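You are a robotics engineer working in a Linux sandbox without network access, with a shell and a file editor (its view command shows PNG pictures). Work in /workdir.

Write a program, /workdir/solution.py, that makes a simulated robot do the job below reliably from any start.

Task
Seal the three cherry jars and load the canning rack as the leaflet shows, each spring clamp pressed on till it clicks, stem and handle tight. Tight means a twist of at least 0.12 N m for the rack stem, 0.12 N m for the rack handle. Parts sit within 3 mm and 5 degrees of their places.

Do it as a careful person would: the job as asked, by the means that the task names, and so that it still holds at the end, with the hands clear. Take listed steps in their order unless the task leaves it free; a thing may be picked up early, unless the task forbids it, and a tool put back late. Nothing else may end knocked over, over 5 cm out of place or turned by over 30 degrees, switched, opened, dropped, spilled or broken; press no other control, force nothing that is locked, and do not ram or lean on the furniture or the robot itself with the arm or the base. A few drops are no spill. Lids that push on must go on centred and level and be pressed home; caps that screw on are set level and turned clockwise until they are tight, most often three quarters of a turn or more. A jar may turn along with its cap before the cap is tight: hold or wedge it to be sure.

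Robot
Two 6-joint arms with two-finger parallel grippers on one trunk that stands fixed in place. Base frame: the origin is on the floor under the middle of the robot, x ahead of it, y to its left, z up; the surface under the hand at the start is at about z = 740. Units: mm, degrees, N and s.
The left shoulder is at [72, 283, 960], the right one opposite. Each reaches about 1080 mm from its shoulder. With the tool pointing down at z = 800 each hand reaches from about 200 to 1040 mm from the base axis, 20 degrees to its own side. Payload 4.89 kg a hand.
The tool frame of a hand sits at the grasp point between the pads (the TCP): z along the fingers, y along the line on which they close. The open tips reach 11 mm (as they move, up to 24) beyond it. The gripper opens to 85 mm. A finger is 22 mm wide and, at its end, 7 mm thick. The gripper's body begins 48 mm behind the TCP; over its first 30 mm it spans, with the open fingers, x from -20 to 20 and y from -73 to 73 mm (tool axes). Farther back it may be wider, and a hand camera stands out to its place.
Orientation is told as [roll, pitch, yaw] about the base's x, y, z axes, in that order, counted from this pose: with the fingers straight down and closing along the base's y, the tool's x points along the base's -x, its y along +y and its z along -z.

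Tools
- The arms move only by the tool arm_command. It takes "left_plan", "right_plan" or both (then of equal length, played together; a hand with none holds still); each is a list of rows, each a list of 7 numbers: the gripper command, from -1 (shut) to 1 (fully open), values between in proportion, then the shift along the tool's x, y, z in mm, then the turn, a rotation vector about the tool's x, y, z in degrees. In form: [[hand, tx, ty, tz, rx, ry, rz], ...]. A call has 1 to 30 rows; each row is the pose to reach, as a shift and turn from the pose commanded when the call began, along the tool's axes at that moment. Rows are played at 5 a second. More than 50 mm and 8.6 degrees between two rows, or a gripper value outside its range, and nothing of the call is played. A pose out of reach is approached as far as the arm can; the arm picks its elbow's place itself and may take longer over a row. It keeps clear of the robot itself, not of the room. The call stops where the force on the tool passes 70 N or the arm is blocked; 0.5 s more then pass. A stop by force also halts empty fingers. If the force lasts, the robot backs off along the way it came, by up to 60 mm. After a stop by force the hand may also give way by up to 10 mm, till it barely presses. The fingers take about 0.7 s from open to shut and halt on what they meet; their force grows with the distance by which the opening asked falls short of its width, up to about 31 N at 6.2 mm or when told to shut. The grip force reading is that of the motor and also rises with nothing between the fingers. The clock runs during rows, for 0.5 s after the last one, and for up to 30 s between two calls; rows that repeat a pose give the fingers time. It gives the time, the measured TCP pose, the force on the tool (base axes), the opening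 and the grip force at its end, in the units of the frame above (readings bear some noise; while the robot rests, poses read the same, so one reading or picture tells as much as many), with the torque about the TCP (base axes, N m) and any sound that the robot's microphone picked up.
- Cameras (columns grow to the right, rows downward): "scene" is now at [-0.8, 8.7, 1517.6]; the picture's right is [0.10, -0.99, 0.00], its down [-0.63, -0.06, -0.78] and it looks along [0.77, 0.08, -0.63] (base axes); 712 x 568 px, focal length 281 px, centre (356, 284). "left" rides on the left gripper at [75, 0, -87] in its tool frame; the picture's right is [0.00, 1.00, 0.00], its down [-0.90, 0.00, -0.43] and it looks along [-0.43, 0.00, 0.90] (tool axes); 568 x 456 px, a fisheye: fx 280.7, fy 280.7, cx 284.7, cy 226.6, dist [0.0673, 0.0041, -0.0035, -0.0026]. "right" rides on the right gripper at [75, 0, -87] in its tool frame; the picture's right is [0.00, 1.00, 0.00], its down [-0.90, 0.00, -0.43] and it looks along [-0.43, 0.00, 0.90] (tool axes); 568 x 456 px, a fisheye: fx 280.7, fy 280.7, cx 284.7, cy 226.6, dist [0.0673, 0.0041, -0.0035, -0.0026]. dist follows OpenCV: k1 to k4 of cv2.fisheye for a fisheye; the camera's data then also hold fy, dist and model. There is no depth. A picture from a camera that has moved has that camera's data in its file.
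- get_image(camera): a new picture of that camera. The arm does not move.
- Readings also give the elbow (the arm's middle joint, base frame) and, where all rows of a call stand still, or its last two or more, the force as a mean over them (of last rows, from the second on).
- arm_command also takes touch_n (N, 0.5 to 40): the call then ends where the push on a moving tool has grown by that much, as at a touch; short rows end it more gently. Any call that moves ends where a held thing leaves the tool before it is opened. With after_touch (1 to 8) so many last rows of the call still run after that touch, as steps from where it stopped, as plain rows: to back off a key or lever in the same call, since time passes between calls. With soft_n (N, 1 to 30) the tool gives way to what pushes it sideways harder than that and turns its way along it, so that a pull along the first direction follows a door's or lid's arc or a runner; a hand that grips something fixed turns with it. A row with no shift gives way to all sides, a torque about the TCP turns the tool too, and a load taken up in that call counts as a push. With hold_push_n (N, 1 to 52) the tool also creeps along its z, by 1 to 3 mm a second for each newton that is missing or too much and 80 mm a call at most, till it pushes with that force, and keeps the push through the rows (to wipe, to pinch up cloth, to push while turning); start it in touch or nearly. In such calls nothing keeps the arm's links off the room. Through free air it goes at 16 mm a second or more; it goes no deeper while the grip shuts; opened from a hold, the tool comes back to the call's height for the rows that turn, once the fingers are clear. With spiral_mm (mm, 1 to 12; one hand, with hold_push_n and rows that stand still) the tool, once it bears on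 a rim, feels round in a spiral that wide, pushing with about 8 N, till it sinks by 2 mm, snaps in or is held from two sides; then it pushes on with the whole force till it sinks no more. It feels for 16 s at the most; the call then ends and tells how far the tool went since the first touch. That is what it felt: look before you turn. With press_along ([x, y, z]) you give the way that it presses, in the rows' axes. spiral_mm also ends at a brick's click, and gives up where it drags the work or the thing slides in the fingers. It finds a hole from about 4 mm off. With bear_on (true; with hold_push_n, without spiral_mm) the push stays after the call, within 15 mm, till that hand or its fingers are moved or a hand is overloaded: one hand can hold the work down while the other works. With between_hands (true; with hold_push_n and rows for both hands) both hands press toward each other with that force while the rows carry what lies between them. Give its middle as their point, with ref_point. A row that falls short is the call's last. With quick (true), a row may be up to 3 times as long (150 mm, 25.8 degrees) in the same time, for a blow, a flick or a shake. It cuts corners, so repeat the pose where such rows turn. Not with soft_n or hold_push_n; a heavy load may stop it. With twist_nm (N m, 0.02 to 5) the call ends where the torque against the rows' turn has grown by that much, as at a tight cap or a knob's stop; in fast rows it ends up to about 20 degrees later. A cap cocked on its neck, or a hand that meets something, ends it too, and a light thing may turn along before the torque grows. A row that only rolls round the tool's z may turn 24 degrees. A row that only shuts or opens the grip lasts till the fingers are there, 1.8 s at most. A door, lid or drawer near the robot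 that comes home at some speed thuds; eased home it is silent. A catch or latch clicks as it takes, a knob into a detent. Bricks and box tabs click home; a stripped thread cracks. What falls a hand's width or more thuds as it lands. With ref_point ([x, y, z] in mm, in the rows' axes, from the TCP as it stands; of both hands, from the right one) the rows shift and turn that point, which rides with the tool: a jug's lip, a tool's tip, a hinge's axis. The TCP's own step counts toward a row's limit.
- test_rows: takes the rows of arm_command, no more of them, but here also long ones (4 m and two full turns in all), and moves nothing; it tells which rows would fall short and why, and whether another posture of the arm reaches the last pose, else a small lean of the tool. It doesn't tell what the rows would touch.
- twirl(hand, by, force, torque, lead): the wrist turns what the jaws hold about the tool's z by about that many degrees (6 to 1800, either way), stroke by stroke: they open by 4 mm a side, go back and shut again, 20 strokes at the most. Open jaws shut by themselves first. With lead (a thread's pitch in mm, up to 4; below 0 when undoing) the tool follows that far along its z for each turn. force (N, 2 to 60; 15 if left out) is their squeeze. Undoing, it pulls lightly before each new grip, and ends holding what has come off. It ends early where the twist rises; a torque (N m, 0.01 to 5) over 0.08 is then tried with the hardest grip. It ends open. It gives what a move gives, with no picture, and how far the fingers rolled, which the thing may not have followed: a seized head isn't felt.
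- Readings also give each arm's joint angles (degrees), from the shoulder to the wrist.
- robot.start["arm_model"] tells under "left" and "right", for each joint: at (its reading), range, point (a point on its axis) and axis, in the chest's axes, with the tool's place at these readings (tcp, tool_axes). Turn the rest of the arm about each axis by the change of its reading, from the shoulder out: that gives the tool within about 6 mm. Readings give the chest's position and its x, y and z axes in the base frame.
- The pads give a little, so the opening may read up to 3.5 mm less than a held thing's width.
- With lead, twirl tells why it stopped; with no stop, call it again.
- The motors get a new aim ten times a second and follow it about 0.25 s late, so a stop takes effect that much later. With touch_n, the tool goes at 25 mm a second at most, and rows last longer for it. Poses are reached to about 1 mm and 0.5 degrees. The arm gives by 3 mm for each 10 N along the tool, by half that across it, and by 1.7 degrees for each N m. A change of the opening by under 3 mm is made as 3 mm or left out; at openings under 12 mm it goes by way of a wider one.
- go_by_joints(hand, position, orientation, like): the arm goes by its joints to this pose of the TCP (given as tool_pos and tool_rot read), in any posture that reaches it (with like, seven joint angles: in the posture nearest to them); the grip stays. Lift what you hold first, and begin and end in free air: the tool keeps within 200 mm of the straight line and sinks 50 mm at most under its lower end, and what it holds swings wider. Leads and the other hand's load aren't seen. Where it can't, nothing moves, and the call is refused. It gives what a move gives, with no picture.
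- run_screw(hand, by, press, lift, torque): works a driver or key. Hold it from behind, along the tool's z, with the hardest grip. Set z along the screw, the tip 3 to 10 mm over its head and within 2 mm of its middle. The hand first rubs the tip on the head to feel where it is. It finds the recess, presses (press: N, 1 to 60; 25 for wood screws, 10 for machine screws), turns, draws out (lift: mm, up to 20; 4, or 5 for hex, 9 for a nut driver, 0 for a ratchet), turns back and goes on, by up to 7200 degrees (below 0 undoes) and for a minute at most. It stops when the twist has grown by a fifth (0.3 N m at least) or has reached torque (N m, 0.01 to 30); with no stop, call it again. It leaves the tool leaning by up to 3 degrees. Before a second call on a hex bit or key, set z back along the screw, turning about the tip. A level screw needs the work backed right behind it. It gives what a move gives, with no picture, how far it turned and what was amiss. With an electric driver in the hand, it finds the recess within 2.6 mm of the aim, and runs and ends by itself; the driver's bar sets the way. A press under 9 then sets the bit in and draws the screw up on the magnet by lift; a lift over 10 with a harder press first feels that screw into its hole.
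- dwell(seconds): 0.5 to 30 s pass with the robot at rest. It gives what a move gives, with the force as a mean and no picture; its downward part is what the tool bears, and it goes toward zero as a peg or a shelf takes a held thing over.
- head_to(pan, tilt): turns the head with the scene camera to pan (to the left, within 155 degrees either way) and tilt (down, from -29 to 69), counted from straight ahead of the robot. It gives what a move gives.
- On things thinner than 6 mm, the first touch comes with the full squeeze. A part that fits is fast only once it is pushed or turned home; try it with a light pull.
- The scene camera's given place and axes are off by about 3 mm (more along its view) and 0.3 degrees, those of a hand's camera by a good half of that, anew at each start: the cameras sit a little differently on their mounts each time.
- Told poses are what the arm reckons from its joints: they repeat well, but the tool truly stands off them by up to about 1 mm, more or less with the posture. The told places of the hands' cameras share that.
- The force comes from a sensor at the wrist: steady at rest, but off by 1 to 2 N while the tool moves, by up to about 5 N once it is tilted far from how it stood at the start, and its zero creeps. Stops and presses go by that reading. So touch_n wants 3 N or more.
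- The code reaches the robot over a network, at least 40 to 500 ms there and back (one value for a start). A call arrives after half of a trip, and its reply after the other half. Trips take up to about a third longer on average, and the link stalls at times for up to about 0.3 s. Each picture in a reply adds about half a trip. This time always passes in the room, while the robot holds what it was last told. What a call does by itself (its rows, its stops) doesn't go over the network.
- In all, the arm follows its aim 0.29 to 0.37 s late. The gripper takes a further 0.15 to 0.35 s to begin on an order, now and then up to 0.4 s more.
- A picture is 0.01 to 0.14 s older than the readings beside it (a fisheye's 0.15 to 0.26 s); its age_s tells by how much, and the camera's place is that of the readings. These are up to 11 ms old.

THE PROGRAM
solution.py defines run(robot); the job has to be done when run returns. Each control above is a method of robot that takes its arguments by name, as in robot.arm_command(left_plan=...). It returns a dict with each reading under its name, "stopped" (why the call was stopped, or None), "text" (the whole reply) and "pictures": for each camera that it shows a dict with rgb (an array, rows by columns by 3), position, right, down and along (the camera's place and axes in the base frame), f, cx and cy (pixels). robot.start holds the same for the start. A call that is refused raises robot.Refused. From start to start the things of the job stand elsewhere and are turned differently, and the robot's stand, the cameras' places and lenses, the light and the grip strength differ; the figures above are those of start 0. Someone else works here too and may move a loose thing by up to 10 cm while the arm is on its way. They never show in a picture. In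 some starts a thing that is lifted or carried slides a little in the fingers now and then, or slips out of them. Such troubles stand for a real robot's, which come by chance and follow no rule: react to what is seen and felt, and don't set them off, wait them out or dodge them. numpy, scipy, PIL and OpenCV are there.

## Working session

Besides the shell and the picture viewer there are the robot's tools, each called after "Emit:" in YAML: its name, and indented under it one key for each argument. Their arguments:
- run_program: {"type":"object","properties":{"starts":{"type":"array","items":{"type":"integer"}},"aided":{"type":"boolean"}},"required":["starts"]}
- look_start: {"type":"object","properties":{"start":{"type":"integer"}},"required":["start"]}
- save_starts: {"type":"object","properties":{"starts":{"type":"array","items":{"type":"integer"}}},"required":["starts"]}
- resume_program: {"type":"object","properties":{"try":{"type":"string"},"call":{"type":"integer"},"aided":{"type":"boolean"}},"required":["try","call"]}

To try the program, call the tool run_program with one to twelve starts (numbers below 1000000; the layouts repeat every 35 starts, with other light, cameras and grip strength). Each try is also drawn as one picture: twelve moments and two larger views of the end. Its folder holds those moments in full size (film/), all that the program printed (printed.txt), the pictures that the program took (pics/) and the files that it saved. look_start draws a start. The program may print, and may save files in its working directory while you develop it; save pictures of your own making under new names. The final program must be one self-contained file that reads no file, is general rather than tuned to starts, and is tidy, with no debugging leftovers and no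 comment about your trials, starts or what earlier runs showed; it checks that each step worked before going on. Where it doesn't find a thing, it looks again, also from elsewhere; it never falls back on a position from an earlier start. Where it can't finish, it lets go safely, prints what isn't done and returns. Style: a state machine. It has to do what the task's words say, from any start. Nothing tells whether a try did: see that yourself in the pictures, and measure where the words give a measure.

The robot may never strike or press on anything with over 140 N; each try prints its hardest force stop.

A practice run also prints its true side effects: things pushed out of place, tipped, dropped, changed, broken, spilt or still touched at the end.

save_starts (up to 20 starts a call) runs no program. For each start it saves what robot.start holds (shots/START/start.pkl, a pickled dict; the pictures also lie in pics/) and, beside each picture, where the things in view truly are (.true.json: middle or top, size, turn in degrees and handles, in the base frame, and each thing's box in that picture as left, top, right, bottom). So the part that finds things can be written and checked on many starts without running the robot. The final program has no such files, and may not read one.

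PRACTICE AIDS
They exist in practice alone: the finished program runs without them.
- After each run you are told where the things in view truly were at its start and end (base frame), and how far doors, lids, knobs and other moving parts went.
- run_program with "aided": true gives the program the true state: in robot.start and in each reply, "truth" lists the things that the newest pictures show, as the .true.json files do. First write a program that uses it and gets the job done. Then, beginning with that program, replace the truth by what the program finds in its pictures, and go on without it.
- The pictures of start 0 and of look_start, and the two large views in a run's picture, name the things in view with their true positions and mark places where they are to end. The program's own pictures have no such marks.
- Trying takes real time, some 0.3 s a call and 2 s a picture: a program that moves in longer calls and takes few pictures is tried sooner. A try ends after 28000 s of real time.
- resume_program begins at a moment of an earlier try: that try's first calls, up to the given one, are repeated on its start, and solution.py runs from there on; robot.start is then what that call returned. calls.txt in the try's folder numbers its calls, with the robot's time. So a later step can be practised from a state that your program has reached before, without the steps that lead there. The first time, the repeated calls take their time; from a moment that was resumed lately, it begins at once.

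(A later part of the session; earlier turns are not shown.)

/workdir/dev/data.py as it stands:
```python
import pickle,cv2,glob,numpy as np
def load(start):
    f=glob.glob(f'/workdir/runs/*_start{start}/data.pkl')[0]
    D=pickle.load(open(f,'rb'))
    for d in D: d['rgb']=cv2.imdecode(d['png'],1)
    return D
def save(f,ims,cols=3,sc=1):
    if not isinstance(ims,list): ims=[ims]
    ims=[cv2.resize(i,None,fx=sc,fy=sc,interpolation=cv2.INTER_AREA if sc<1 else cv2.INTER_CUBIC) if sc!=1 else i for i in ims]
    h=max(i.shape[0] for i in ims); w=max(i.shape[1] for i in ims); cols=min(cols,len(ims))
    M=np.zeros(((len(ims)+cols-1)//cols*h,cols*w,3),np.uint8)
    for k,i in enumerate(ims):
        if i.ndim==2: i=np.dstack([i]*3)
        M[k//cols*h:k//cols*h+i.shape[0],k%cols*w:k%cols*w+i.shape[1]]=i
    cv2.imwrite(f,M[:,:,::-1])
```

```bash
cd /workdir; cat src/30_camera.py src/40_fit.py
```

```text
# --------------------------------------------------------------------------- pictures

TABLE = 740.0
BOARD_TOP = TABLE + 8


def box(xs, ys, zs):
    return np.array([(x, y, z) for x in xs for y in ys for z in zs], float)


def finger_shapes(opening):
    """The corners of the pads and links of both fingers, in the tool's frame."""
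    tip, face = tip_reach(opening), opening / 2
    pad = box((-11, 11), (face, face + 8), (tip - 38, tip))
    links = np.vstack([box((-14, 14), (face - 1, face + 31), (tip - 58, tip - 35)), box((-20, 20), (8, 68), (-80,))])
    return [shape * (1, side, 1) for shape in (pad, links) for side in (1, -1)]


class Picture:
    """A picture of a hand's fisheye camera, with the part that the gripper leaves free."""

    def __init__(self, data, arm):
        self.arm, self.tool_p, self.tool_R = arm, arm.p, arm.R
        self.rgb = data['rgb']
        self.told_position = vec(*data['position'])
        self.told_axes = np.array([data['right'], data['down'], data['along']], float)
        self.focal = vec(data['f'], data.get('fy', data['f']))
        self.centre, self.distortion = vec(data['cx'], data['cy']), data['dist']
        self.mount(arm.lens)
        rows, columns = np.indices(self.rgb.shape[:2])
        free = ((np.hypot(columns - data['cx'], rows - data['cy']) < 305) & (rows < 380)).astype(np.uint8)
        for shape in finger_shapes(arm.opening):
            corners = self.project(arm.p + shape @ arm.R.T)
            cv2.fillConvexPoly(free, cv2.convexHull(corners.astype(np.int32)), 0)
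        self.free = cv2.erode(free, np.ones((9, 9)), borderType=cv2.BORDER_CONSTANT, borderValue=0)
        self.brightness = float(np.percentile(self.rgb.max(2)[self.free > 0], 70))

    def mount(self, lens):
        """Corrects the told camera pose by a shift and a turn in the camera's own axes."""
        self.position = self.told_position + lens[:3] @ self.told_axes
        self.axes = turn(lens[3:6], 1) @ self.told_axes

    def project(self, points):
        q = (points - self.position) @ self.axes.T
        radius = np.hypot(q[..., 0], q[..., 1]) + 1e-9
        theta = np.minimum(np.arctan2(radius, q[..., 2]), 1.5)
        k, t2 = self.distortion, theta * theta
        bent = theta * (1 + t2 * (k[0] + t2 * (k[1] + t2 * (k[2] + t2 * k[3]))))
        return self.centre + self.focal * q[..., :2] * (bent / radius)[..., None]

    def colours(self, pixels):
        """The colours at a two-dimensional array of pixel positions."""
        return cv2.remap(self.rgb.astype(np.float32), pixels.astype(np.float32), None, cv2.INTER_CUBIC).clip(0, 255)

    def shows(self, pixels):
        columns = np.clip(np.rint(pixels[..., 0]), 0, self.free.shape[1] - 1).astype(int)
        rows = np.clip(np.rint(pixels[..., 1]), 0, self.free.shape[0] - 1).astype(int)
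        return self.free[rows, columns] > 0


class Map:
    """A level grid onto which pictures are projected; its rows run along x, its columns along y."""

    def __init__(self, low, high, cell):
        self.low, self.cell = vec(*low[:2]), cell
        self.shape = tuple(np.ceil((vec(*high[:2]) - self.low) / cell).astype(int))
        self.xy = self.low + np.moveaxis(np.indices(self.shape), 0, -1) * cell

    def fuse(self, pictures, z, cue):
        """The mean of cue(top-down colours, picture) over the pictures, near and steep views counting most."""
        points = np.dstack([self.xy, np.full(self.shape, z)])
        total, weights = 0, np.full(self.shape + (1,), 0.02, np.float32)
        for picture in pictures:
            pixels = picture.project(points)
            sight = points - picture.position
            steepness = np.abs(sight[..., 2]) / np.linalg.norm(sight, axis=2)
            weight = (picture.shows(pixels) * steepness ** 6).astype(np.float32)[..., None]
            if weight.max() > 0.02:
                total = total + weight * np.atleast_3d(cue(picture.colours(pixels), picture))
                weights += weight
        return (total / weights).astype(np.float32)

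    def match(self, layers, template, yaws):
        """Slides a template over the layers. Returns the best score of each cell and its yaw.

        template(yaw) gives level offsets and, for each, the layer to read.
        """
        pad = math.ceil(max(np.abs(template(yaw)[0]).max() for yaw in yaws) / self.cell) + 1
        padded = [np.pad(layers[..., k], pad) for k in range(layers.shape[2])]
        best, best_yaw = np.full(self.shape, -1e9, np.float32), np.zeros(self.shape, np.float32)
        for yaw in yaws:
            offsets, channels = template(yaw)
            score = np.zeros(self.shape, np.float32)
            for (i, j), k in zip(np.rint(offsets[:, :2] / self.cell).astype(int) + pad, channels):
                score += padded[k][i:i + self.shape[0], j:j + self.shape[1]]
            score /= len(offsets)
            best_yaw[score > best] = yaw
            np.maximum(best, score, out=best)
        return best, best_yaw

    def peaks(self, score, spacing, floor, count):
        """The cells of the highest peaks that stand at least `spacing` apart."""
        score, found = score.copy(), []
        while len(found) < count and score.max() > floor:
            cell = np.unravel_index(score.argmax(), score.shape)
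            found.append(cell)
            score[np.linalg.norm(self.xy - self.xy[cell], axis=2) < spacing] = -1e9
        return found


def ramp(value, low, high):
    return np.clip((value - low) / (high - low), 0, 1)


def log_ratio(rgb, a, b):
    return np.log((rgb[..., a] + 8) / (rgb[..., b] + 8))


def blur(image, sigma):
    return cv2.GaussianBlur(image, (0, 0), sigma)


# --------------------------------------------------------------------------- fitting shapes to edges
#
# A cue turns colour profiles, taken across a contour from the inside outward,
# into the strength of the edge that the contour should show.

def change(profiles):
    return profiles[:, 2:-6] - profiles[:, 6:-2]


def level_of(profiles):
    return profiles.mean((1, 2))[:, None] + 25


def any_edge(rgb):
    return np.linalg.norm(change(rgb), axis=2) / level_of(rgb) / 0.13


def faint_edge(rgb):
    return any_edge(rgb) * 2.4


def dark_inside(rgb):
    return -change(rgb[..., 1]) / level_of(rgb) / 0.16


def orange_inside(rgb):
    return change(rgb[..., 0] - rgb[..., 1]) / level_of(rgb) / 0.10


def wood_inside(rgb):
    return change(rgb @ np.float32([1, -0.7, -0.3])) / level_of(rgb) / 0.02


def bright_line(rgb):
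    grey = rgb @ np.float32([0.15, 0.3, 0.55])
    sides = grey[:, :-8], grey[:, 8:]
    return (grey[:, 4:-4] - 0.3 * np.minimum(*sides) - 0.7 * np.maximum(*sides)) / level_of(rgb) / 0.06


def circle(radius, z, count=36, start=0.0):
    return np.array([at_height(radius * heading(start + 360 * k / count), z) for k in range(count)])


def lathe(*profile, count=24):
    return np.vstack([circle(radius, z, count) for radius, z in profile])


def along(corners, spacing, closed=False):
    """Evenly spaced points on a polyline, and its direction at each."""
    corners = np.vstack([corners, corners[:1]]) if closed else np.asarray(corners, float)
    legs = np.diff(corners, axis=0)
    ends = np.concatenate([[0], np.cumsum(np.linalg.norm(legs, axis=1))])
    count = max(1, round(ends[-1] / spacing))
    stations = (np.arange(count) + 0.5) * ends[-1] / count
    leg = np.searchsorted(ends, stations) - 1
    return corners[leg] + unit(legs[leg]) * (stations - ends[leg])[:, None], unit(legs[leg])


class Line:
    """A contour fixed on a part. Its inside lies to the left, as seen from above the part."""

    def __init__(self, corners, cue, closed=True, spacing=4.0, facing=None):
        self.points, self.tangents = along(corners, spacing, closed)
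        self.cue, self.facing = cue, facing

    def seen_from(self, eye):
        rays = unit(self.points - eye)
        across = np.cross(rays, self.tangents) * (1 if eye[2] > self.points[0, 2] else -1)
        keep = np.linalg.norm(across, axis=1) > 0.45
        if self.facing is not None:
            keep &= -rays @ self.facing > 0.55
        return self.points[keep], unit(across[keep])


class Outline:
    """The silhouette of a convex solid, without the stretch that another solid covers."""

    def __init__(self, corners, cue, spacing=4.0, hidden_by=None):
        self.corners, self.cue, self.spacing, self.hidden_by = corners, cue, spacing, hidden_by

    def seen_from(self, eye):
        middle = self.corners.mean(0)
        view = swing(middle - eye, Z + 1e-6 * X)

        def flat(points):
            q = (points - eye) @ view.T
            return (q[:, :2] / q[:, 2:] * 1000).astype(np.float32)

        hull = cv2.convexHull(flat(self.corners), returnPoints=False)[:, 0]
        points, tangents = along(self.corners[hull], self.spacing, closed=True)
        across = np.cross(unit(points - eye), tangents)
        keep = np.linalg.norm(across, axis=1) > 0.45
        if self.hidden_by is not None:
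            cover = cv2.convexHull(flat(self.hidden_by))
            keep &= np.array([cv2.pointPolygonTest(cover, tuple(map(float, q)), True) < -3 for q in flat(points)])
        across *= np.sign(np.sum(across * (points - middle), axis=1, keepdims=True))
        return points[keep], unit(across[keep])


@dataclass(eq=False)
class Kind:
    """A kind of part, described about the middle of its foot as it stands upright."""
    name: str
    contours: list
    skin: np.ndarray
    middle: np.ndarray


@dataclass(eq=False)
class Thing:
    kind: Kind
    p: np.ndarray
    R: np.ndarray
    score: float = 0.0

    def place(self, points):
        return self.p + points @ self.R.T

    def moved(self, shift=0.0, spin=np.eye(3)):
        """A copy that is turned about its middle and shifted."""
        return Thing(self.kind, self.middle + shift + spin @ (self.p - self.middle), spin @ self.R, self.score)

    @property
    def middle(self):
        return self.place(self.kind.middle)

    @property
    def tilt(self):
        return angle_between(self.R[:, 2], Z)

    @property
    def yaw(self):
        return bearing(self.R[:, 0])


def edge_candidates(thing, picture, reach):
    """For each visible contour point: its place, its outward direction, and the edges found along that."""
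    eye = (picture.position - thing.p) @ thing.R
    pixel = np.linalg.norm(eye - thing.kind.middle) / picture.focal[0]
    half = math.ceil(reach / pixel * 2) + 5
    steps = np.arange(-half, half + 1) * pixel / 2
    found = []
    for contour in thing.kind.contours:
        points, outward = contour.seen_from(eye)
        points, outward = thing.place(points), outward @ thing.R.T
        keep = picture.shows(picture.project(points))
        if not keep.any():
            continue
        points, outward = points[keep], outward[keep]
        sideways = np.cross(outward, unit(points - picture.position))[:, None] * pixel * 1.3
        line = points[:, None] + outward[:, None] * steps[:, None]
        raw = contour.cue(sum(picture.colours(picture.project(line + k * sideways)) for k in (-1, 0, 1)) / 3)
        before, here, after = raw[:, :-2], raw[:, 1:-1], raw[:, 2:]
        peak = (here > before) & (here >= after) & (here > 0) & picture.shows(picture.project(line[:, 5:-5]))
        offsets = steps[5:-5] + pixel / 4 * peak * (after - before) / np.maximum(2 * here - before - after, 1e-6)
        found.append((points, outward, offsets, peak * here ** 2 / (here ** 2 + 1)))
    if not found:
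        return None
    return (*(np.concatenate(part) for part in zip(*found)), max(0.55, 0.8 * pixel))


def agreement(thing, pictures):
    """How much of the thing's contours the pictures show where they should be, from 0 to 1."""
    total, count = 0.0, 10
    for picture in pictures:
        candidates = edge_candidates(thing, picture, 3)
        if candidates:
            _, _, offsets, strengths, width = candidates
            total += (strengths * np.exp(-0.5 * (offsets / width) ** 2)).max(1).sum()
            count += len(offsets)
    return float(total / count)


def fit(thing, pictures, slack, reach=8.0, axes=np.eye(3)):
    """Moves a thing until its contours lie on the pictures' edges.

    slack tells how far it may be off: three shifts and three turns, along the given axes.
    """
    start = thing
    stiffness = np.diag(1 / np.square(np.concatenate([slack[:3], np.radians(slack[3:])])))
    for spread in (reach / 2, reach / 4, reach / 8):
        views = [view for view in (edge_candidates(thing, p, max(3, 2.2 * spread)) for p in pictures) if view]
        rows = [np.hstack([outward @ axes, np.cross(points - thing.middle, outward) @ axes])
                for points, outward, *_ in views]
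        drift = np.concatenate([(thing.middle - start.middle) @ axes, np.radians(turn_vector(thing.R @ start.R.T)) @ axes])
        x = np.zeros(6)
        for sigma in np.geomspace(spread, spread / 2, 7):
            normal, pull = stiffness.copy(), -stiffness @ drift
            for jacobian, (_, _, offsets, strengths, width) in zip(rows, views):
                near = strengths * np.exp(-0.5 * ((offsets - (jacobian @ x)[:, None]) / max(sigma, width)) ** 2)
                weight = 0.35 / (width ** 2 + 0.25 * sigma ** 2) / (near.sum(1) + 0.25)
                normal += (jacobian.T * near.sum(1) * weight) @ jacobian
                pull += jacobian.T @ ((near * offsets).sum(1) * weight)
            x = np.linalg.solve(normal, pull)
        thing = thing.moved(axes @ x[:3], turn(axes @ x[3:], math.degrees(1)))
    thing.score = agreement(thing, pictures)
    return thing
```

```bash
cd /workdir; cat src/45_parts.py src/50_rack.py
```

```text
# --------------------------------------------------------------------------- the parts' shapes

def solid(*profile):
    """Points on the surface of a turned part, close enough together for collision checks."""
    outline, _ = along([(radius, 0, z) for radius, z in profile], 3)
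    stations = [(radius, z) for radius, _, z in outline] + list(profile)
    return np.vstack([circle(radius, z, max(1, round(radius * 1.8))) for radius, z in stations])


def filled(xs, ys, zs):
    return box(*(np.linspace(low, high, math.ceil((high - low) / 3) + 1) for low, high in (xs, ys, zs)))


def make_jar():
    body = (24, 0), (26, 3), (26, 62)
    contours = [Outline(lathe((24, 4), (24, 57)), dark_inside),
                Line(circle(18.5, 68), dark_inside, spacing=3, facing=Z),
                Outline(lathe(*body), any_edge, hidden_by=lathe((28, 63), (28, 66))),
                Outline(lathe((28, 63), (28, 66)), any_edge),
                Outline(lathe((21.5, 66), (21.5, 74)), any_edge, hidden_by=lathe((28, 63), (28, 66)))]
    return Kind('jar', contours, solid((0, 0), *body, (28, 63), (28, 66), (21.5, 66), (21.5, 74), (0, 74)), 35 * Z)


def make_ring():
    rim = [at_height(28 * heading(angle), 2) for angle in np.linspace(11, 349, 36)]
    tab = [(27.5, -5, 2), (36, -5, 2), (36, 5, 2), (27.5, 5, 2)]
    contours = [Line(rim, orange_inside, closed=False), Line(circle(22.5, 2)[::-1], orange_inside),
                Line(tab, orange_inside, closed=False, spacing=1.2)]
    skin = np.vstack([solid((22.5, 0), (28, 0), (28, 2), (22.5, 2)), filled((28, 36), (-5, 5), (0, 2))])
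    return Kind('ring', contours, skin, 1 * Z)


def make_lid():
    contours = [Outline(lathe((28, 0.5), (28, 10), count=36), faint_edge, spacing=2.5),
                Line(circle(21.75, 5.5), faint_edge, spacing=8)]
    return Kind('lid', contours, solid((22, 0), (28, 0), (28, 11), (0, 11)), 6 * Z)


def make_clamp():
    half = [(6, 26), (16, 33.5), (24, 33.5), (29.5, 27), (29.5, 9), (27.3, 6), (30, 0)]
    profile = np.array([(-x, 0, z) for x, z in half[::-1]] + [(x, 0, z) for x, z in half], float)
    contours = []
    for side in (Y, -Y):
        contours += [Line(profile + 7 * side, bright_line, closed=False, spacing=2, facing=side),
                     Line(profile + 7 * side, any_edge, closed=False, spacing=6, facing=-side),
                     Line(profile[3:-3] + 7 * side, any_edge, closed=False, spacing=2.5, facing=Z)]
    contours += [Line([corner - 7 * Y, corner + 7 * Y], any_edge, closed=False, facing=Z) for corner in profile[3:-3]]
    strip = np.vstack([along(profile, 2.5)[0], profile])
    return Kind('clamp', contours, np.vstack([strip + y * Y for y in np.linspace(-7, 7, 5)]), 21 * Z)


def make_wheel():
    contours = [Outline(lathe((60, 0), (60, 3.5), count=48), any_edge, spacing=6),
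                Line(circle(49.5, 2, 48)[::-1], any_edge, spacing=8),
                Line(circle(12, 11.5), any_edge, spacing=3), Line(circle(4.2, 12), any_edge, spacing=2)]
    spokes = []
    for angle in range(0, 360, 60):
        for side in (-2.5, 2.5):
            contours.append(Line(np.array([(17, side, 2.5), (46, side, 2.5)]) @ turn(Z, angle).T, any_edge, False, 6))
        spokes.append(filled((12, 50), (-2.5, 2.5), (0, 3.5)) @ turn(Z, angle).T)
    skin = np.vstack([solid((50, 0), (60, 0), (60, 3.5), (50, 3.5)), solid((12, 0), (12, 12), (4, 12)), *spokes])
    return Kind('wheel', contours, skin, 3 * Z)


def make_handle():
    knob, neck = ((9.5, 11), (19.4, 18), (19.4, 29), (16.5, 32)), ((9, 0), (9, 12))
    contours = [Outline(lathe(*knob), dark_inside, 2.5, hidden_by=lathe(*neck)),
                Outline(lathe(*neck), dark_inside, 2, hidden_by=lathe(*knob))]
    return Kind('handle', contours, solid((4, 0), neck[0], *knob, (0, 32)), 21 * Z)


def make_stem():
    hexagon = np.vstack([circle(11.55, z, 6, 0) for z in (44, 83)])
    thread = lathe((4, 83), (4, 108), count=12)
    contours = [Outline(hexagon, dark_inside, 2, hidden_by=thread), Outline(thread, any_edge, 2.5, hidden_by=hexagon)]
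    return Kind('stem', contours, solid((6, 0), (6, 44), (10.5, 44), (10.5, 83), (4, 83), (4, 108)), 58 * Z)


def make_board(blocks=()):
    def rectangle(x, y, length, width, z):
        return np.array([(x + a * length / 2, y + b * width / 2, z) for a, b in ((-1, -1), (1, -1), (1, 1), (-1, 1))])
    top = rectangle(0, 0, 299, 260, 8)
    contours = [Line(top, wood_inside, spacing=10)] + [Line(rectangle(x, 75, 27.5, 52, 33.5), any_edge) for x in blocks]
    return Kind('board', contours, top, 8 * Z)


BLOCKS_AT = -110, -55, 0
HOLDER_BLOCKS = [filled((x - 14, x + 14), (49, 101), (8, 33.5)) for x in BLOCKS_AT]
STEM_SOCKET = solid((13, 8), (13, 33.5), (6, 33.5)) + (100, 75, 0)
RING_RAILS = [filled((x - 32, x + 32), (y - 3, y + 3), (8, 16)) for x in (-100, 0, 100) for y in (-13, 13)]

JAR, RING, LID, CLAMP = make_jar(), make_ring(), make_lid(), make_clamp()
WHEEL, HANDLE, STEM = make_wheel(), make_handle(), make_stem()
BOARD, PARTS_BOARD = make_board(), make_board(BLOCKS_AT)


# --------------------------------------------------------------------------- the rack

PLATE_TOP = TABLE + 7
SEAT_RADIUS = 54.0
RACK_HOLES = np.array([radius * heading(60 + 120 * k + angle) for k in range(3)
                       for radius, angle in ((40, 0), (60, 0), (80, 0), (78, 13), (78, -13))])


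@dataclass
class Rack:
    """Where the rack stands: the middle of its plate's top, and the bearing of its first seat."""
    p: np.ndarray
    yaw: float

    def holes(self):
        return self.p + RACK_HOLES @ turn(Z, self.yaw).T

    def seat(self, index):
        return self.p + SEAT_RADIUS * heading(self.yaw + 120 * index)


def spot_rack(pictures, low, high):
    """Searches an area for the pattern of the rack's dark holes."""
    grid = Map(low, high, 2.0)

    def dark_spots(rgb, _):
        grey = rgb.mean(2)
        closed = cv2.morphologyEx(blur(grey, 0.7), cv2.MORPH_CLOSE, np.ones((9, 9)))
        return ramp(1 - blur(grey, 1.0) / (closed + 5), 0.1, 0.5)

    spots = blur(grid.fuse(pictures, PLATE_TOP, dark_spots), 0.7)
    spots -= blur(spots, 5)
    score, yaws = grid.match(spots[..., None], lambda yaw: (RACK_HOLES @ turn(Z, yaw).T, [0] * 15), range(120, 240, 2))
    cell = np.unravel_index(score.argmax(), score.shape)
    return Rack(at_height(grid.xy[cell], PLATE_TOP), float(yaws[cell])), float(score[cell])


def hole_pixels(picture, rack):
    """The numbers and pixel positions of those holes that the picture shows whole."""
    patch = np.moveaxis(np.indices((49, 49)) - 24, 0, -1) * 0.4
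    radius = np.linalg.norm(patch, axis=2)
    numbers, pixels = [], []
    for number, hole in enumerate(rack.holes()):
        for _ in range(4):
            seen = picture.project(hole + np.dstack([patch, 0 * radius]))
            grey = picture.colours(seen).mean(2)
            plate, dark = np.median(grey[(radius > 7) & (radius < 9)]), np.percentile(grey[radius < 7], 15)
            weight = ramp((plate - grey) / (plate - dark + 1e-6), 0.3, 0.7) * (radius < 7.5)
            hole = hole + at_height((patch * weight[..., None]).sum((0, 1)) / (weight.sum() + 1e-6), 0)
        misfit = np.abs(weight - ramp(-radius, -5.4, -4.6)).sum() * 0.16
        if picture.shows(seen).all() and dark < 0.8 * plate and misfit < 17:
            numbers.append(number)
            pixels.append(picture.project(hole))
    return numbers, np.array(pixels).reshape(-1, 2)


def fit_rack(pictures, rack, calibrate=False):
    """Fits the rack to its holes, and on request the camera's mount too. None if too few holes agree."""
    arm = pictures[0].arm
    lens = arm.lens
    for _ in range(2):
        sightings = [hole_pixels(picture, rack) for picture in pictures]
        if sum(len(numbers) for numbers, _ in sightings) < 4:
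            return None

        def misses(x):
            holes = Rack(x[:3], x[3]).holes()
            if calibrate:
                for picture in pictures:
                    picture.mount(x[4:])
            errors = [(picture.project(holes[numbers]) - pixels).ravel()
                      for picture, (numbers, pixels) in zip(pictures, sightings)]
            priors = [(x[2] - PLATE_TOP) * 0.6], x[4:7] * 0.25, x[7:] * 2.5
            return np.concatenate([*errors, *priors])

        result = least_squares(misses, [*rack.p, rack.yaw, *(lens if calibrate else [])], loss='soft_l1', f_scale=0.4)
        rack, lens = Rack(result.x[:3], result.x[3]), result.x[4:]
    errors = np.linalg.norm(misses(result.x)[:-7 if calibrate else -1].reshape(-1, 2), axis=1)
    if (errors < 1.6).sum() < max(4, 0.6 * len(errors)):
        return None
    if calibrate:
        arm.lens = lens
    return rack
```

```bash
cd /workdir; cat src/55_find.py; cat dev/h.py dev/t4.py dev/t5.py exp/collect.py
```

```text
# --------------------------------------------------------------------------- finding the parts

def surface(boards, points):
    """The height of the table or board under each point."""
    height = np.full(points.shape[:-1], TABLE)
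    for board in boards:
        local = (points - board.p) @ board.R
        height[(np.abs(local[..., 0]) < 150) & (np.abs(local[..., 1]) < 130)] = BOARD_TOP
    return height


def settle(thing, boards):
    """Lets a thing sink and tip until it rests on the table and boards."""
    for _ in range(4):
        skin = thing.place(thing.kind.skin)
        arms, gaps = skin - thing.middle, skin[:, 2] - surface(boards, skin)
        low = gaps < gaps.min() + 14
        rise = np.column_stack([np.ones(low.sum()), arms[low, :2], -arms[low, :2]])
        x = linprog([1, 0.6, 0.6, 0.6, 0.6], -rise, gaps[low], bounds=[(None, None)] + [(0, 0.15)] * 4).x
        slope = x[1:3] - x[3:]
        thing = thing.moved(x[0] * Z, turn(vec(slope[1], -slope[0], 0), math.degrees(1)))
        if np.abs(slope).max() < 0.01:
            break
    return thing


def posed(kind, middle, yaw=0.0, tilt=0.0):
    """A part with its middle at a point, tipped about its own x and turned to a yaw."""
    R = turn(Z, yaw) @ turn(X, tilt)
    return Thing(kind, middle - R @ kind.middle, R)


def best_views(pictures, point, count):
    """The nearest pictures that show a point and its surroundings."""
    def cost(picture):
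        hidden = 1 - picture.shows(picture.project(point + circle(30, 0, 8))).mean()
        return np.linalg.norm(picture.position - point) * (1 + hidden)
    return sorted(pictures, key=cost)[:count]


def spot_boards(pictures):
    """The boards to the left and to the right, found by their wooden colour and their size."""
    grid = Map((450, -750), (1200, 800), 4.0)
    warmth = blur(grid.fuse(pictures, BOARD_TOP, lambda rgb, _: log_ratio(rgb, 0, 1) + 0.3 * log_ratio(rgb, 1, 2)), 0.8)
    falls = np.dstack([shifted(warmth, -dx, -dy) - shifted(warmth, dx, dy) for dx, dy in ((1, 0), (0, 1), (-1, 0), (0, -1))])
    layers = np.clip(falls / 0.05, -1, 1)
    points, tangents = along(BOARD.skin * (1, 1, 0), 12, closed=True)

    def template(yaw):
        return points @ turn(Z, yaw).T, [round(bearing(tangent) / 90 - 1) % 4 for tangent in tangents]

    score, yaws = grid.match(layers, template, range(-20, 21))
    boards = [posed(BOARD, at_height(grid.xy[cell], BOARD_TOP), float(yaws[cell])) for cell in grid.peaks(score, 300, 0.4, 2)]
    boards = [fit(board, best_views(pictures, board.p, 4), (20, 20, 0.1, 0.1, 0.1, 10), 14) for board in boards]
    if len(boards) < 2 or min(board.score for board in boards) < 0.2:
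        return None
    left, right = sorted(boards, key=lambda board: -board.p[1])
    right = Thing(PARTS_BOARD, right.p, right.R)
    return [left, fit(right, best_views(pictures, right.place(vec(-55, 75, 0)), 4), (5, 5, 0.1, 0.1, 0.1, 3), 6)]


def redness(rgb, _):
    red = log_ratio(rgb, 0, 1)
    return ramp(red, 0.25, 0.6) * ramp(red - 1.6 * log_ratio(rgb, 1, 2), -0.25, 0.1)


def orangeness(rgb, _):
    red = log_ratio(rgb, 0, 1)
    return ramp(red - 0.3 * log_ratio(rgb, 1, 2), 0.13, 0.3) * ramp(log_ratio(rgb, 1, 2), 0.12, 0.3)


def blueness(rgb, _):
    return ramp(log_ratio(rgb, 2, 1) + 0.5 * log_ratio(rgb, 2, 0), 0.1, 0.45)


def blackness(rgb, picture):
    return ramp(-rgb.max(2) / picture.brightness, -0.42, -0.24)


def steeliness(rgb, _):
    return ramp(log_ratio(rgb, 2, 1), -0.4, -0.1)


def directed(derivative):
    """A cue with one layer for each 22.5 degrees of direction across a contour."""
    def cue(rgb, _):
        return np.dstack([derivative(rgb, *heading(22.5 * k)[:2].tolist()) for k in range(8)])
    return cue


def shifted(image, dx, dy):
    return cv2.warpAffine(image, np.float32([[1, 0, -dy], [0, 1, -dx]]), image.shape[1::-1], borderMode=cv2.BORDER_REPLICATE)


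def crisp_edge(rgb, dx, dy):
    def slope(u, v, span):
        return shifted(rgb, u * span, v * span) - shifted(rgb, -u * span, -v * span)
    across = np.linalg.norm(slope(dx, dy, 1) - 0.25 * slope(dx, dy, 3.5), axis=2)
    excess = (across - np.linalg.norm(slope(-dy, dx, 1), axis=2) * 0.7) / (blur(rgb.mean(2), 3) + 25)
    return ramp(excess, 0, 0.05)


def thin_line(rgb, dx, dy):
    grey = rgb @ np.float32([0.15, 0.3, 0.55])
    grey = (grey + shifted(grey, -dy, dx) + shifted(grey, dy, -dx)) / 3
    sides = np.maximum(shifted(grey, 2 * dx, 2 * dy), shifted(grey, -2 * dx, -2 * dy))
    return ramp((grey - sides) / (blur(grey, 3) + 25), 0.005, 0.09)


def contour_template(points, tangents):
    def template(yaw):
        angles = np.degrees(np.arctan2(tangents[:, 1], tangents[:, 0])) + yaw + 90
        return points @ turn(Z, yaw).T, np.rint(angles / 22.5).astype(int) % 8
    return template


def region_template(inside, outside):
    """Colour that is to be found at some points (layer 0) and missed at others (layer 1)."""
    return lambda yaw: (np.vstack([inside, outside]) @ turn(Z, yaw).T, [0] * len(inside) + [1] * len(outside))


def spot(kind, pictures, low, high, allowed):
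    """Places in an area where a part of this kind may be, best first, each as (point, yaw, score)."""
    grid = Map(low, high, 1.25 if kind in (LID, CLAMP) else 2.0)

    def colour(cue, z, inside, outside, yaws=(0,)):
        layer = blur(grid.fuse(pictures, z, cue), 0.7)
        return grid.match(np.dstack([layer, -layer]), region_template(inside, outside), yaws)

    def contour(derivative, z, points, tangents, yaws):
        layers = blur(grid.fuse(pictures, z, directed(derivative)), 0.6)
        return grid.match(layers - layers.mean(2, keepdims=True), contour_template(points, tangents), yaws)

    if kind is JAR:
        searches = [(z, colour(redness, z, lathe((5, 0), (10, 0), (15, 0)), circle(42, 0))) for z in (767, 800)]
    elif kind is RING:
        searches = [(z, colour(orangeness, z, circle(25.3, 0), lathe((17, 0), (34, 0), count=18))) for z in (745, 757)]
    elif kind is WHEEL:
        searches = [(748, colour(blueness, 748, circle(55, 0), circle(66, 0)))]
    elif kind is HANDLE:
        searches = [(765, colour(blackness, 765, lathe((5, 0), (10, 0), (15, 0)), circle(32, 0, 72)))]
    elif kind is STEM:
        searches = [(z, colour(blackness, z, lathe((4, 0), (8, 0)), circle(22, 0, 48))) for z in (755, 812)]
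    elif kind is LID:
        searches = [(z, contour(crisp_edge, z, *along(circle(28, 0), 3, True), (0,))) for z in (747, 755)]
    else:
        lying = posed(CLAMP, np.zeros(3), 0, 90)
        edge = CLAMP.contours[0]
        shape = lying.place(edge.points), edge.tangents @ lying.R.T
        searches = [(z, contour(thin_line, z, *shape, range(0, 360, 5))) for z in (754, 762)]
        strip, beside = filled((-26, 26), (-3, 3), (0, 0)), filled((-26, 26), (0, 0), (0, 0))
        beside = np.vstack([beside + y * Y for y in (-14, -12, 12, 14)])
        score, yaws = colour(steeliness, 779, strip, beside, range(0, 180, 10))
        searches.append((779, (score * 0.6, yaws)))
    found = []
    for z, (score, yaws) in searches:
        score = np.where(allowed(np.dstack([grid.xy, np.full(grid.shape, z)])), score, -1)
        found += [(at_height(grid.xy[cell], z), float(yaws[cell]), float(score[cell]))
                  for cell in grid.peaks(score, 25, 0.01, 12)]
    return sorted(found, key=lambda place: -place[2])


def guesses(kind, point, yaw, boards):
    """The ways in which a part may stand or lie near a point."""
    def resting(yaws, tilt):
        return [settle(posed(kind, point, angle, tilt), boards) for angle in yaws]

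    def near_edges(tilt, step):
        """Beside a board's edge, a small shift decides whether the part tips over it."""
        found = resting([yaw], tilt)
        for angle in range(0, 360, 90):
            other = settle(posed(kind, point + step * heading(angle), yaw, tilt), boards)
            if all(angle_between(other.R[:, 2], thing.R[:, 2]) + angle_between(other.R[:, 1], thing.R[:, 1]) > 7
                   or abs(other.middle[2] - thing.middle[2]) > 4 for thing in found):
                found.append(other)
        return found

    if kind is JAR:
        return near_edges(0, 14) + resting(range(0, 360, 30), 90)
    if kind is HANDLE:
        return near_edges(0, 6) + resting([0], 180) + resting(range(0, 360, 40), 60)
    if kind is LID:
        return near_edges(0, 6)
    if kind is WHEEL:
        return resting(range(0, 60, 8), 0)
    if kind is RING:
        return [posed(kind, at_height(point, z), angle) for angle in range(0, 360, 15)
                for z in {float(surface(boards, point)) + 1, point[2]}]
    if kind is STEM:
        if point[2] < 780:
            return resting(range(0, 360, 20), 90)
        return [posed(kind, at_height(point, BOARD_TOP + 58), angle) for angle in (0, 20, 40)]
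    if point[2] < 770:
        return near_edges(90, 6)
    return [posed(kind, at_height(point, surface(boards, point) + 22), yaw + angle) for angle in (-10, 0, 10)]


def examine(kind, point, yaw, pictures, boards, reach=12):
    """The pose near a point that explains the pictures best."""
    trials = [fit(guess, pictures, (reach, reach, 2, 4, 4, 15), reach) for guess in guesses(kind, point, yaw, boards)]
    best = max(trials, key=lambda thing: thing.score)
    return refit(best, pictures)


def refit(thing, pictures, reach=4):
    return fit(thing, pictures, (reach, reach, 2, 4, 4, 8), reach)


import glob,types,time,pickle,os,sys
for f in sorted(glob.glob('/workdir/src/[1-6]*.py')): exec(compile(open(f).read(),f,'exec'))
from data import load,save
np.set_printoptions(precision=1,suppress=True,linewidth=200)
STARTS=[35,36,37,39,42,43,45,50,52,54,55,56,57,63]
LENS=pickle.load(open('/workdir/dev/lens.pkl','rb')) if os.path.exists('/workdir/dev/lens.pkl') else {}
def pics(s,cal=True):
    out=[]; arms={k:types.SimpleNamespace(side=k,lens=LENS.get((s,k),np.zeros(6)) if cal else np.zeros(6)) for k in('left','right')}
    for d in load(s):
        a=arms[d['side']]; a.p,a.R,a.opening=d['p'],d['R'],d['opening']
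        P=Picture(d,a); P.tag=d['tag']; P.truth=d['truth']; P.side=d['side']; out.append(P)
    return out
def truths(P,name):
    T=[]
    for p in P:
        for t in p.truth:
            if t['name']==name and all(apart(t['centre'],u['centre'])>6 for u in T): T.append(t)
    return T
def u8(a,sc=255): return np.clip(np.squeeze(a)*sc,0,255).astype(np.uint8)
def overlay(thing,p,half=50,size=200,draw=True):
    uv=p.project(thing.middle); h=half*p.focal[0]/np.linalg.norm(thing.middle-p.position); k=size/2/h
    im=cv2.warpAffine(p.rgb,np.array([[1/k,0,uv[0]-h],[0,1/k,uv[1]-h]]),(size,size),flags=cv2.INTER_CUBIC|cv2.WARP_INVERSE_MAP)
    c=edge_candidates(thing,p,3) if draw else None
    if c:
        g=(c[3]*np.exp(-.5*(c[2]/c[4])**2)).max(1)
        for q,v in zip((p.project(c[0])-uv+h)*k,g): cv2.circle(im,(int(round(q[0])),int(round(q[1]))),1 if size>260 else 0,(0,255,0) if v>.3 else (0,80,255),-1)
    cv2.putText(im,'%.2f t%d'%(thing.score,thing.tilt),(2,11),0,.4,(255,0,255),1)
    return im
from h import *
NAMES={'jar':'cherry jar','ring':'rubber ring','lid':'glass lid','clamp':'spring clamp','wheel':'retainer wheel','handle':'rack handle','stem':'rack stem'}
def area(B,side):
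    b=B[0] if side=='left' else B[1]; sg=1 if side=='left' else -1
    lo=b.p[:2]+(-420,-260 if sg>0 else -285); hi=b.p[:2]+(275,285 if sg>0 else 260)
    cy=(B[0].p[1]+B[1].p[1])/2; far=max(B[0].p[0],B[1].p[0])+160
    return lo,hi,lambda q:~((q[...,0]>far)&(np.abs(q[...,1]-cy)<240))
if __name__=='__main__':
  kinds=[k for k in (JAR,RING,LID,CLAMP,WHEEL,HANDLE,STEM) if k.name in sys.argv[1:]]
  for s in STARTS:
    P=pics(s); S=[p for p in P if p.tag=='survey']; B=spot_boards(S)
    if 'board' in sys.argv: print(s,[(b.p,round(b.yaw,1),round(b.score,2)) for b in B],truths(P,'rack stem')[0]['centre'])
    for k in kinds:
        side='left' if k in(JAR,RING,LID) else 'right'; t0=time.time()
        F=spot(k,[p for p in S if p.side==side],*area(B,side)); T=truths([p for p in S if p.side==side],NAMES[k.name])
        hits=[next(((round(f[2],2),round(apart(f[0],t['centre']))) for f in F if apart(f[0],t['centre'])<18),('MISS',t['tilt'])) for t in T]
        others=[(t['name'],t['centre']) for n in list(NAMES.values())+['canning rack'] for t in truths(P,n)]
        false=[(round(f[2],2),min(others,key=lambda o:apart(o[1],f[0]))[0][-5:] if min(apart(o[1],f[0]) for o in others)<60 else f[0][:2].round().tolist()) for f in F if all(apart(f[0],t['centre'])>30 for t in T)]
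        if k is LID: false=[f for f in false if f[1] not in(' ring','y jar',' rack')]
        print(s,k.name,*hits,'| false',*false[:2],'%.1fs'%(time.time()-t0))
from t4 import *
import multiprocessing as mp
cv2.setNumThreads(1)
def one(a):
    s,k=a; k=next(q for q in (JAR,RING,LID,CLAMP,WHEEL,HANDLE,STEM) if q.name==k)
    P=pics(s); S=[p for p in P if p.tag=='survey']; B=spot_boards(S)
    side='left' if k in(JAR,RING,LID) else 'right'; S=[p for p in S if p.side==side]
    F=spot(k,S,*area(B,side)); T=truths(P,NAMES[k.name]); out=[]; ims=[]; seen=[]; false=[]
    bc={'jar':(0,0,37),'ring':(4,0,1),'lid':(0,0,5.5),'clamp':(0,0,18),'wheel':(0,0,6),'handle':(0,0,16),'stem':(0,0,54)}[k.name]
    others=[(t['name'],t['centre']) for n in list(NAMES.values())+['canning rack'] for t in truths(P,n)]
    for f in F[:(14 if k is CLAMP else 7) if k is not LID else 20]:
        if k is LID and any(apart(o[1],f[0])<(100 if 'rack' in o[0] else 35) for o in others if o[0]!='glass lid'): continue
        if any(apart(f[0],q)<22 for q in seen): continue
        t0=time.time(); th=examine(k,f[0],f[1],best_views(S,f[0],3),B); dt=time.time()-t0
        t=min(T,key=lambda t:apart(t['centre'],th.middle)); e=th.place(vec(*bc))-t['centre']
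        if apart(t['centre'],th.middle)>20: false.append('%.2f/%.2f'%(f[2],th.score)); continue
        if any(apart(th.middle,q)<12 for q in seen): continue
        seen.append(th.middle)
        C=[p for p in P if p.tag!='survey' and p.tag[1]==t['name'] and apart(p.tag[2],t['centre'])<3]
        line='%d %s t%d sv %.2f/%.2f e%s t%.0f'%(s,k.name,t['tilt'],f[2],th.score,e.round().astype(int),th.tilt)
        if C:
            t2=examine(k,th.middle if k is not CLAMP else at_height(th.middle,f[0][2]),th.yaw,C,B,8); e=t2.place(vec(*bc))-t['centre']
            per={'ring':360,'clamp':180,'wheel':60,'stem':60}.get(k.name)
            line+=' | close %.2f e%s t%.0f'%(t2.score,e,t2.tilt)+(' dyaw %.0f'%wrap(t2.yaw-t['yaw'],per) if per else '')
            ims+=[overlay(t2,c,{'wheel':70,'stem':60,'handle':32}.get(k.name,48),170) for c in C]
        out.append(line+' %.1fs'%dt)
    return out,'%d:%d/%d false %s'%(s,len(seen),len(T),' '.join(sorted(false,key=lambda x:x[-4:])[::-1][:2])),ims
if __name__=='__main__':
  for k in sys.argv[1:]:
    with mp.Pool(2) as pool: R=pool.map(one,[(s,k) for s in STARTS])
    print('\n'.join(l for r in R for l in r[0])); print('; '.join(r[1] for r in R))
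    pickle.dump([i for r in R for i in r[2]],open(f'../v/{k}.pkl','wb'))
TABLE=740
import pickle
def run(robot):
    out=[]; things={}
    def snap(A,tag):
        r=robot.get_image(camera=A.side); d=dict(r['pictures'][A.side])
        d['png']=cv2.imencode('.png',d.pop('rgb'))[1]; d.update(tag=tag,side=A.side,p=A.p,R=A.R,opening=A.opening,truth=r['truth'])
        out.append(d)
        for t in r['truth']:
            for k in [k for k in things if k[0]==t['name'] and apart(k[1],t['centre'])<8]: del things[k]
            things[(t['name'],tuple(t['centre']))]=t
    arms={s:Arm(robot,s) for s in('left','right')}
    def place(A,cam,yaw,pitch=0):
        for lean in range(pitch,40,4):
            R=tool_axes(yaw,lean,bearing(cam-A.base)); p=cam-R@CAMERA_ON_TOOL
            if A.reaches(p,R): return p,R
        return None
    for side,cols in(('left',(470,250)),('right',(-290,-70))):
        A=arms[side]; B=arms['right' if side=='left' else 'left']
        B.move(vec(450,450*B.sign,1000),tool_axes(0))
        xs=[430,550,670,790,880]
        for y in cols:
            for x in xs:
                q=place(A,vec(x,y,990),0)
                while q is None or q[0][2]<895: x-=20; q=place(A,vec(x,y,990),0)
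                A.move(*q,rest=2); snap(A,'survey')
            xs=xs[::-1]
        names=('cherry jar','rubber ring','glass lid','canning rack') if side=='left' else ('spring clamp','rack stem','rack handle','retainer wheel','canning rack')
        tall=[t for t in things.values() if t['name'] in('cherry jar','rack stem')]
        rng=np.random.default_rng(int(A.p[0]*1000)%1000)
        for t in [t for t in things.values() if t['name'] in names]:
            c=vec(*t['centre']); top=t['foot_top_z'][1]
            if t['name']=='rubber ring' and rng.random()<.6: continue
            yaw=rng.uniform(-40,40) if apart(c,A.base)>830 else rng.uniform(-100,100)
            for tag,back in(('nadir',0),('pregrasp',75)):
                z=max(top+55,835)+87
                for _ in range(12):
                    cam=at_height(c,z)-heading(yaw)*back
                    q=None
                    while q is None:
                        q=place(A,cam,yaw)
                        if q is None: cam=cam-unit(at_height(cam-A.base,0))*15
                    if all(apart(q[0],u['centre'])>115 or q[0][2]>u['foot_top_z'][1]+32 for u in tall) and q[0][2]>815: break
                    z+=12
                if tag=='nadir':
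                    A.move(at_height(A.p,895)); A.move(at_height(q[0],max(895,q[0][2])) if A.reaches(at_height(q[0],895),q[1]) else q[0]+Z*20,q[1])
                else:
                    h=max(A.p[2],q[0][2],880 if any(apart(q[0],u['centre'])<190 for u in tall) else 0)
                    if h>A.p[2]+3: A.move(at_height(A.p,h))
                    if h>q[0][2]+3: A.move(at_height(q[0],h),q[1])
                A.move(*q,rest=2); snap(A,(tag,t['name'],t['centre']))
        A.move(at_height(A.p-X*40,930))
    pickle.dump(out,open('data.pkl','wb'))
    print(len(out),'pictures')
```

```bash
cd /workdir/dev; time python3 t5.py handle stem wheel 2>&1 | cut -c1-400
```

```text
35 handle t0 sv 0.38/0.76 e[ 0  2 -2] t3 | close 0.63 e[-0.3  2.  -1.8] t0 0.7s
36 handle t0 sv 0.27/0.82 e[ 1  1 -3] t2 | close 0.76 e[ 0.1  1.4 -2.7] t0 0.5s
37 handle t0 sv 0.45/0.80 e[ 0  0 -2] t1 | close 0.64 e[-0.7 -0.1 -1.5] t3 0.8s
39 handle t60 sv 0.40/0.61 e[-2  2  2] t47 | close 0.57 e[-0.2  0.7 -1.9] t58 0.9s
42 handle t0 sv 0.46/0.74 e[ 1  0 -3] t8 | close 0.68 e[-0.4  0.1 -1.7] t1 0.5s
43 handle t0 sv 0.41/0.70 e[ 1  0 -1] t2 | close 0.70 e[ 1.6  0.3 -1.2] t1 0.6s
45 handle t0 sv 0.25/0.78 e[-1  0 -2] t3 | close 0.74 e[-0.7  0.1 -2.3] t1 0.7s
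50 handle t0 sv 0.17/0.60 e[-1  1 -2] t0 | close 0.73 e[-0.8  0.6 -2.4] t2 0.6s
52 handle t0 sv 0.28/0.61 e[ 0  1 -1] t1 | close 0.75 e[ 0.3  1.  -0.7] t1 0.5s
54 handle t180 sv 0.40/0.77 e[ 0 -2  0] t177 | close 0.71 e[-1.  -0.9  1.1] t179 0.5s
55 handle t0 sv 0.33/0.74 e[ 2  0 -1] t2 | close 0.73 e[ 2.  -0.6 -0.9] t2 0.7s
56 handle t0 sv 0.36/0.73 e[-1  0 -2] t1 | close 0.72 e[-1.   0.  -1.5] t1 0.5s
57 handle t59 sv 0.39/0.67 e[ 1  0 -1] t57 | close 0.71 e[ 1.6  0.3 -2. ] t56 0.6s
63 handle t0 sv 0.46/0.82 e[ 0 -2 -3] t3 | close 0.70 e[-0.6 -1.9 -2. ] t1 0.5s
35:1/1 false 0.26/0.24 0.09/0.20; 36:1/1 false 0.17/0.26 0.19/0.19; 37:1/1 false 0.20/0.34 0.11/0.24; 39:1/1 false 0.29/0.30 0.22/0.22; 42:1/1 false 0.10/0.23 0.12/0.23; 43:1/1 false 0.17/0.20 0.17/0.20; 45:1/1 false 0.07/0.28 0.19/0.24; 50:1/1 false 0.07/0.20 0.07/0.18; 52:1/1 false 0.17/0.19 0.17/0.18; 54:1/1 false 0.16/0.25 0.17/0.18; 55:1/1 false 0.11/0.19 0.12/0.18; 56:1/1 false 0.19/0.29 0.1
35 stem t0 sv 0.29/0.62 e[-1  2  3] t1 | close 0.63 e[0.9 3.1 0.2] t3 dyaw -29 0.4s
36 stem t0 sv 0.37/0.63 e[0 1 7] t5 | close 0.64 e[2.  2.2 0. ] t2 dyaw 30 0.1s
37 stem t0 sv 0.35/0.59 e[1 1 2] t3 | close 0.61 e[ 2.1  0.3 -0.2] t3 dyaw 29 0.2s
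39 stem t0 sv 0.35/0.58 e[ 0 -1  8] t6 | close 0.62 e[ 2.2 -1.   0.4] t3 dyaw 30 0.1s
42 stem t0 sv 0.38/0.59 e[-1 -1  9] t0 | close 0.66 e[ 1.  -1.6  1.4] t3 dyaw 29 0.2s
43 stem t0 sv 0.40/0.49 e[1 2 4] t3 | close 0.58 e[ 2.5 -0.3  3.1] t3 dyaw -30 0.2s
45 stem t0 sv 0.22/0.55 e[-2  0  8] t6 | close 0.60 e[1.2 1.1 0.4] t3 dyaw -29 0.1s
50 stem t0 sv 0.29/0.65 e[1 1 1] t4 | close 0.55 e[0.2 1.3 0.2] t4 dyaw -29 0.1s
52 stem t0 sv 0.35/0.70 e[3 1 2] t4 | close 0.63 e[2.7 1.  0.7] t3 dyaw -29 0.1s
54 stem t0 sv 0.40/0.44 e[-1  1  4] t3 | close 0.56 e[0.9 1.  0.2] t3 dyaw 29 0.1s
55 stem t0 sv 0.34/0.73 e[4 0 3] t4 | close 0.63 e[ 3.9 -0.2  0.4] t3 dyaw -28 0.1s
56 stem t0 sv 0.32/0.60 e[0 1 2] t2 | close 0.64 e[ 0.9 -0.4  1.5] t3 dyaw -29 0.2s
57 stem t0 sv 0.31/0.68 e[4 0 1] t4 | close 0.52 e[ 3.6 -0.1  0.2] t3 dyaw -27 0.1s
63 stem t0 sv 0.39/0.56 e[ 0 -1  3] t2 | close 0.60 e[ 1.1 -0.3  0.3] t3 dyaw 29 0.2s
35:1/1 false 0.25/0.31 0.14/0.26; 36:1/1 false 0.31/0.31 0.26/0.29; 37:1/1 false 0.21/0.30 0.28/0.30; 39:1/1 false 0.29/0.46 0.30/0.43; 42:1/1 false 0.36/0.24 0.20/0.23; 43:1/1 false 0.20/0.25 0.31/0.25; 45:1/1 false 0.19/0.29 0.17/0.21; 50:1/1 false 0.16/0.44 0.11/0.36; 52:1/1 false 0.22/0.43 0.20/0.36; 54:1/1 false 0.22/0.30 0.30/0.30; 55:1/1 false 0.18/0.30 0.19/0.28; 56:1/1 false 0.30/0.34 0.2
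35 wheel t0 sv 0.41/0.79 e[-1  2 -1] t1 | close 0.72 e[-1.   1.4 -1.2] t0 dyaw -0 3.3s
36 wheel t0 sv 0.45/0.80 e[ 0  1 -2] t1 | close 0.77 e[-0.1  1.6 -1.5] t1 dyaw -0 1.7s
37 wheel t0 sv 0.47/0.78 e[ 0  0 -1] t1 | close 0.74 e[-0.4  0.  -0.7] t1 dyaw 0 1.9s
39 wheel t0 sv 0.44/0.78 e[ 0 -1 -1] t1 | close 0.73 e[-0.5 -1.  -0.8] t0 dyaw -0 1.6s
42 wheel t0 sv 0.40/0.76 e[ 0  0 -1] t1 | close 0.74 e[-0.1  0.6 -0.7] t1 dyaw 0 1.6s
43 wheel t0 sv 0.42/0.78 e[1 0 0] t1 | close 0.70 e[ 1.5  0.4 -0.1] t1 dyaw 0 1.7s
45 wheel t0 sv 0.47/0.75 e[-1  0  0] t1 | close 0.71 e[-1.2  0.4 -0.5] t1 dyaw -0 1.6s
50 wheel t0 sv 0.34/0.72 e[-1  1 -1] t1 | close 0.74 e[-1.2  0.7 -1.6] t1 dyaw -0 2.2s
52 wheel t0 sv 0.39/0.77 e[0 1 0] t0 | close 0.74 e[0.3 1.2 0.1] t1 dyaw 0 2.4s
54 wheel t0 sv 0.41/0.80 e[-1 -1  0] t1 | close 0.71 e[-1.7 -0.7 -0. ] t0 dyaw -0 1.7s
55 wheel t0 sv 0.36/0.78 e[ 2 -1  0] t0 | close 0.72 e[ 1.6 -0.1 -0.1] t1 dyaw -0 2.1s
56 wheel t0 sv 0.48/0.79 e[-1  0 -1] t1 | close 0.73 e[-1.   0.2 -1.3] t1 dyaw 0 1.4s
57 wheel t0 sv 0.38/0.73 e[ 1  0 -1] t1 | close 0.71 e[ 1.  -0.3 -1.3] t1 dyaw -0 1.3s
63 wheel t0 sv 0.42/0.77 e[-1 -2 -1] t1 | close 0.72 e[-1.3 -1.5 -0.9] t0 dyaw -0 1.4s
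35:1/1 false 0.09/0.27 0.07/0.23; 36:1/1 false 0.07/0.30 0.08/0.27; 37:1/1 false 0.09/0.21 0.09/0.21; 39:1/1 false 0.06/0.23 0.07/0.22; 42:1/1 false 0.07/0.21 0.11/0.20; 43:1/1 false 0.09/0.20 0.09/0.19; 45:1/1 false 0.08/0.22 0.08/0.19; 50:1/1 false 0.05/0.18 0.05/0.17; 52:1/1 false 0.05/0.19 0.05/0.18; 54:1/1 false 0.07/0.22 0.07/0.20; 55:1/1 false 0.06/0.19 0.06/0.18; 56:1/1 false 0.09/0.27 0.0
real	3m38.411s
user	5m32.623s
sys	0m2.176s
```

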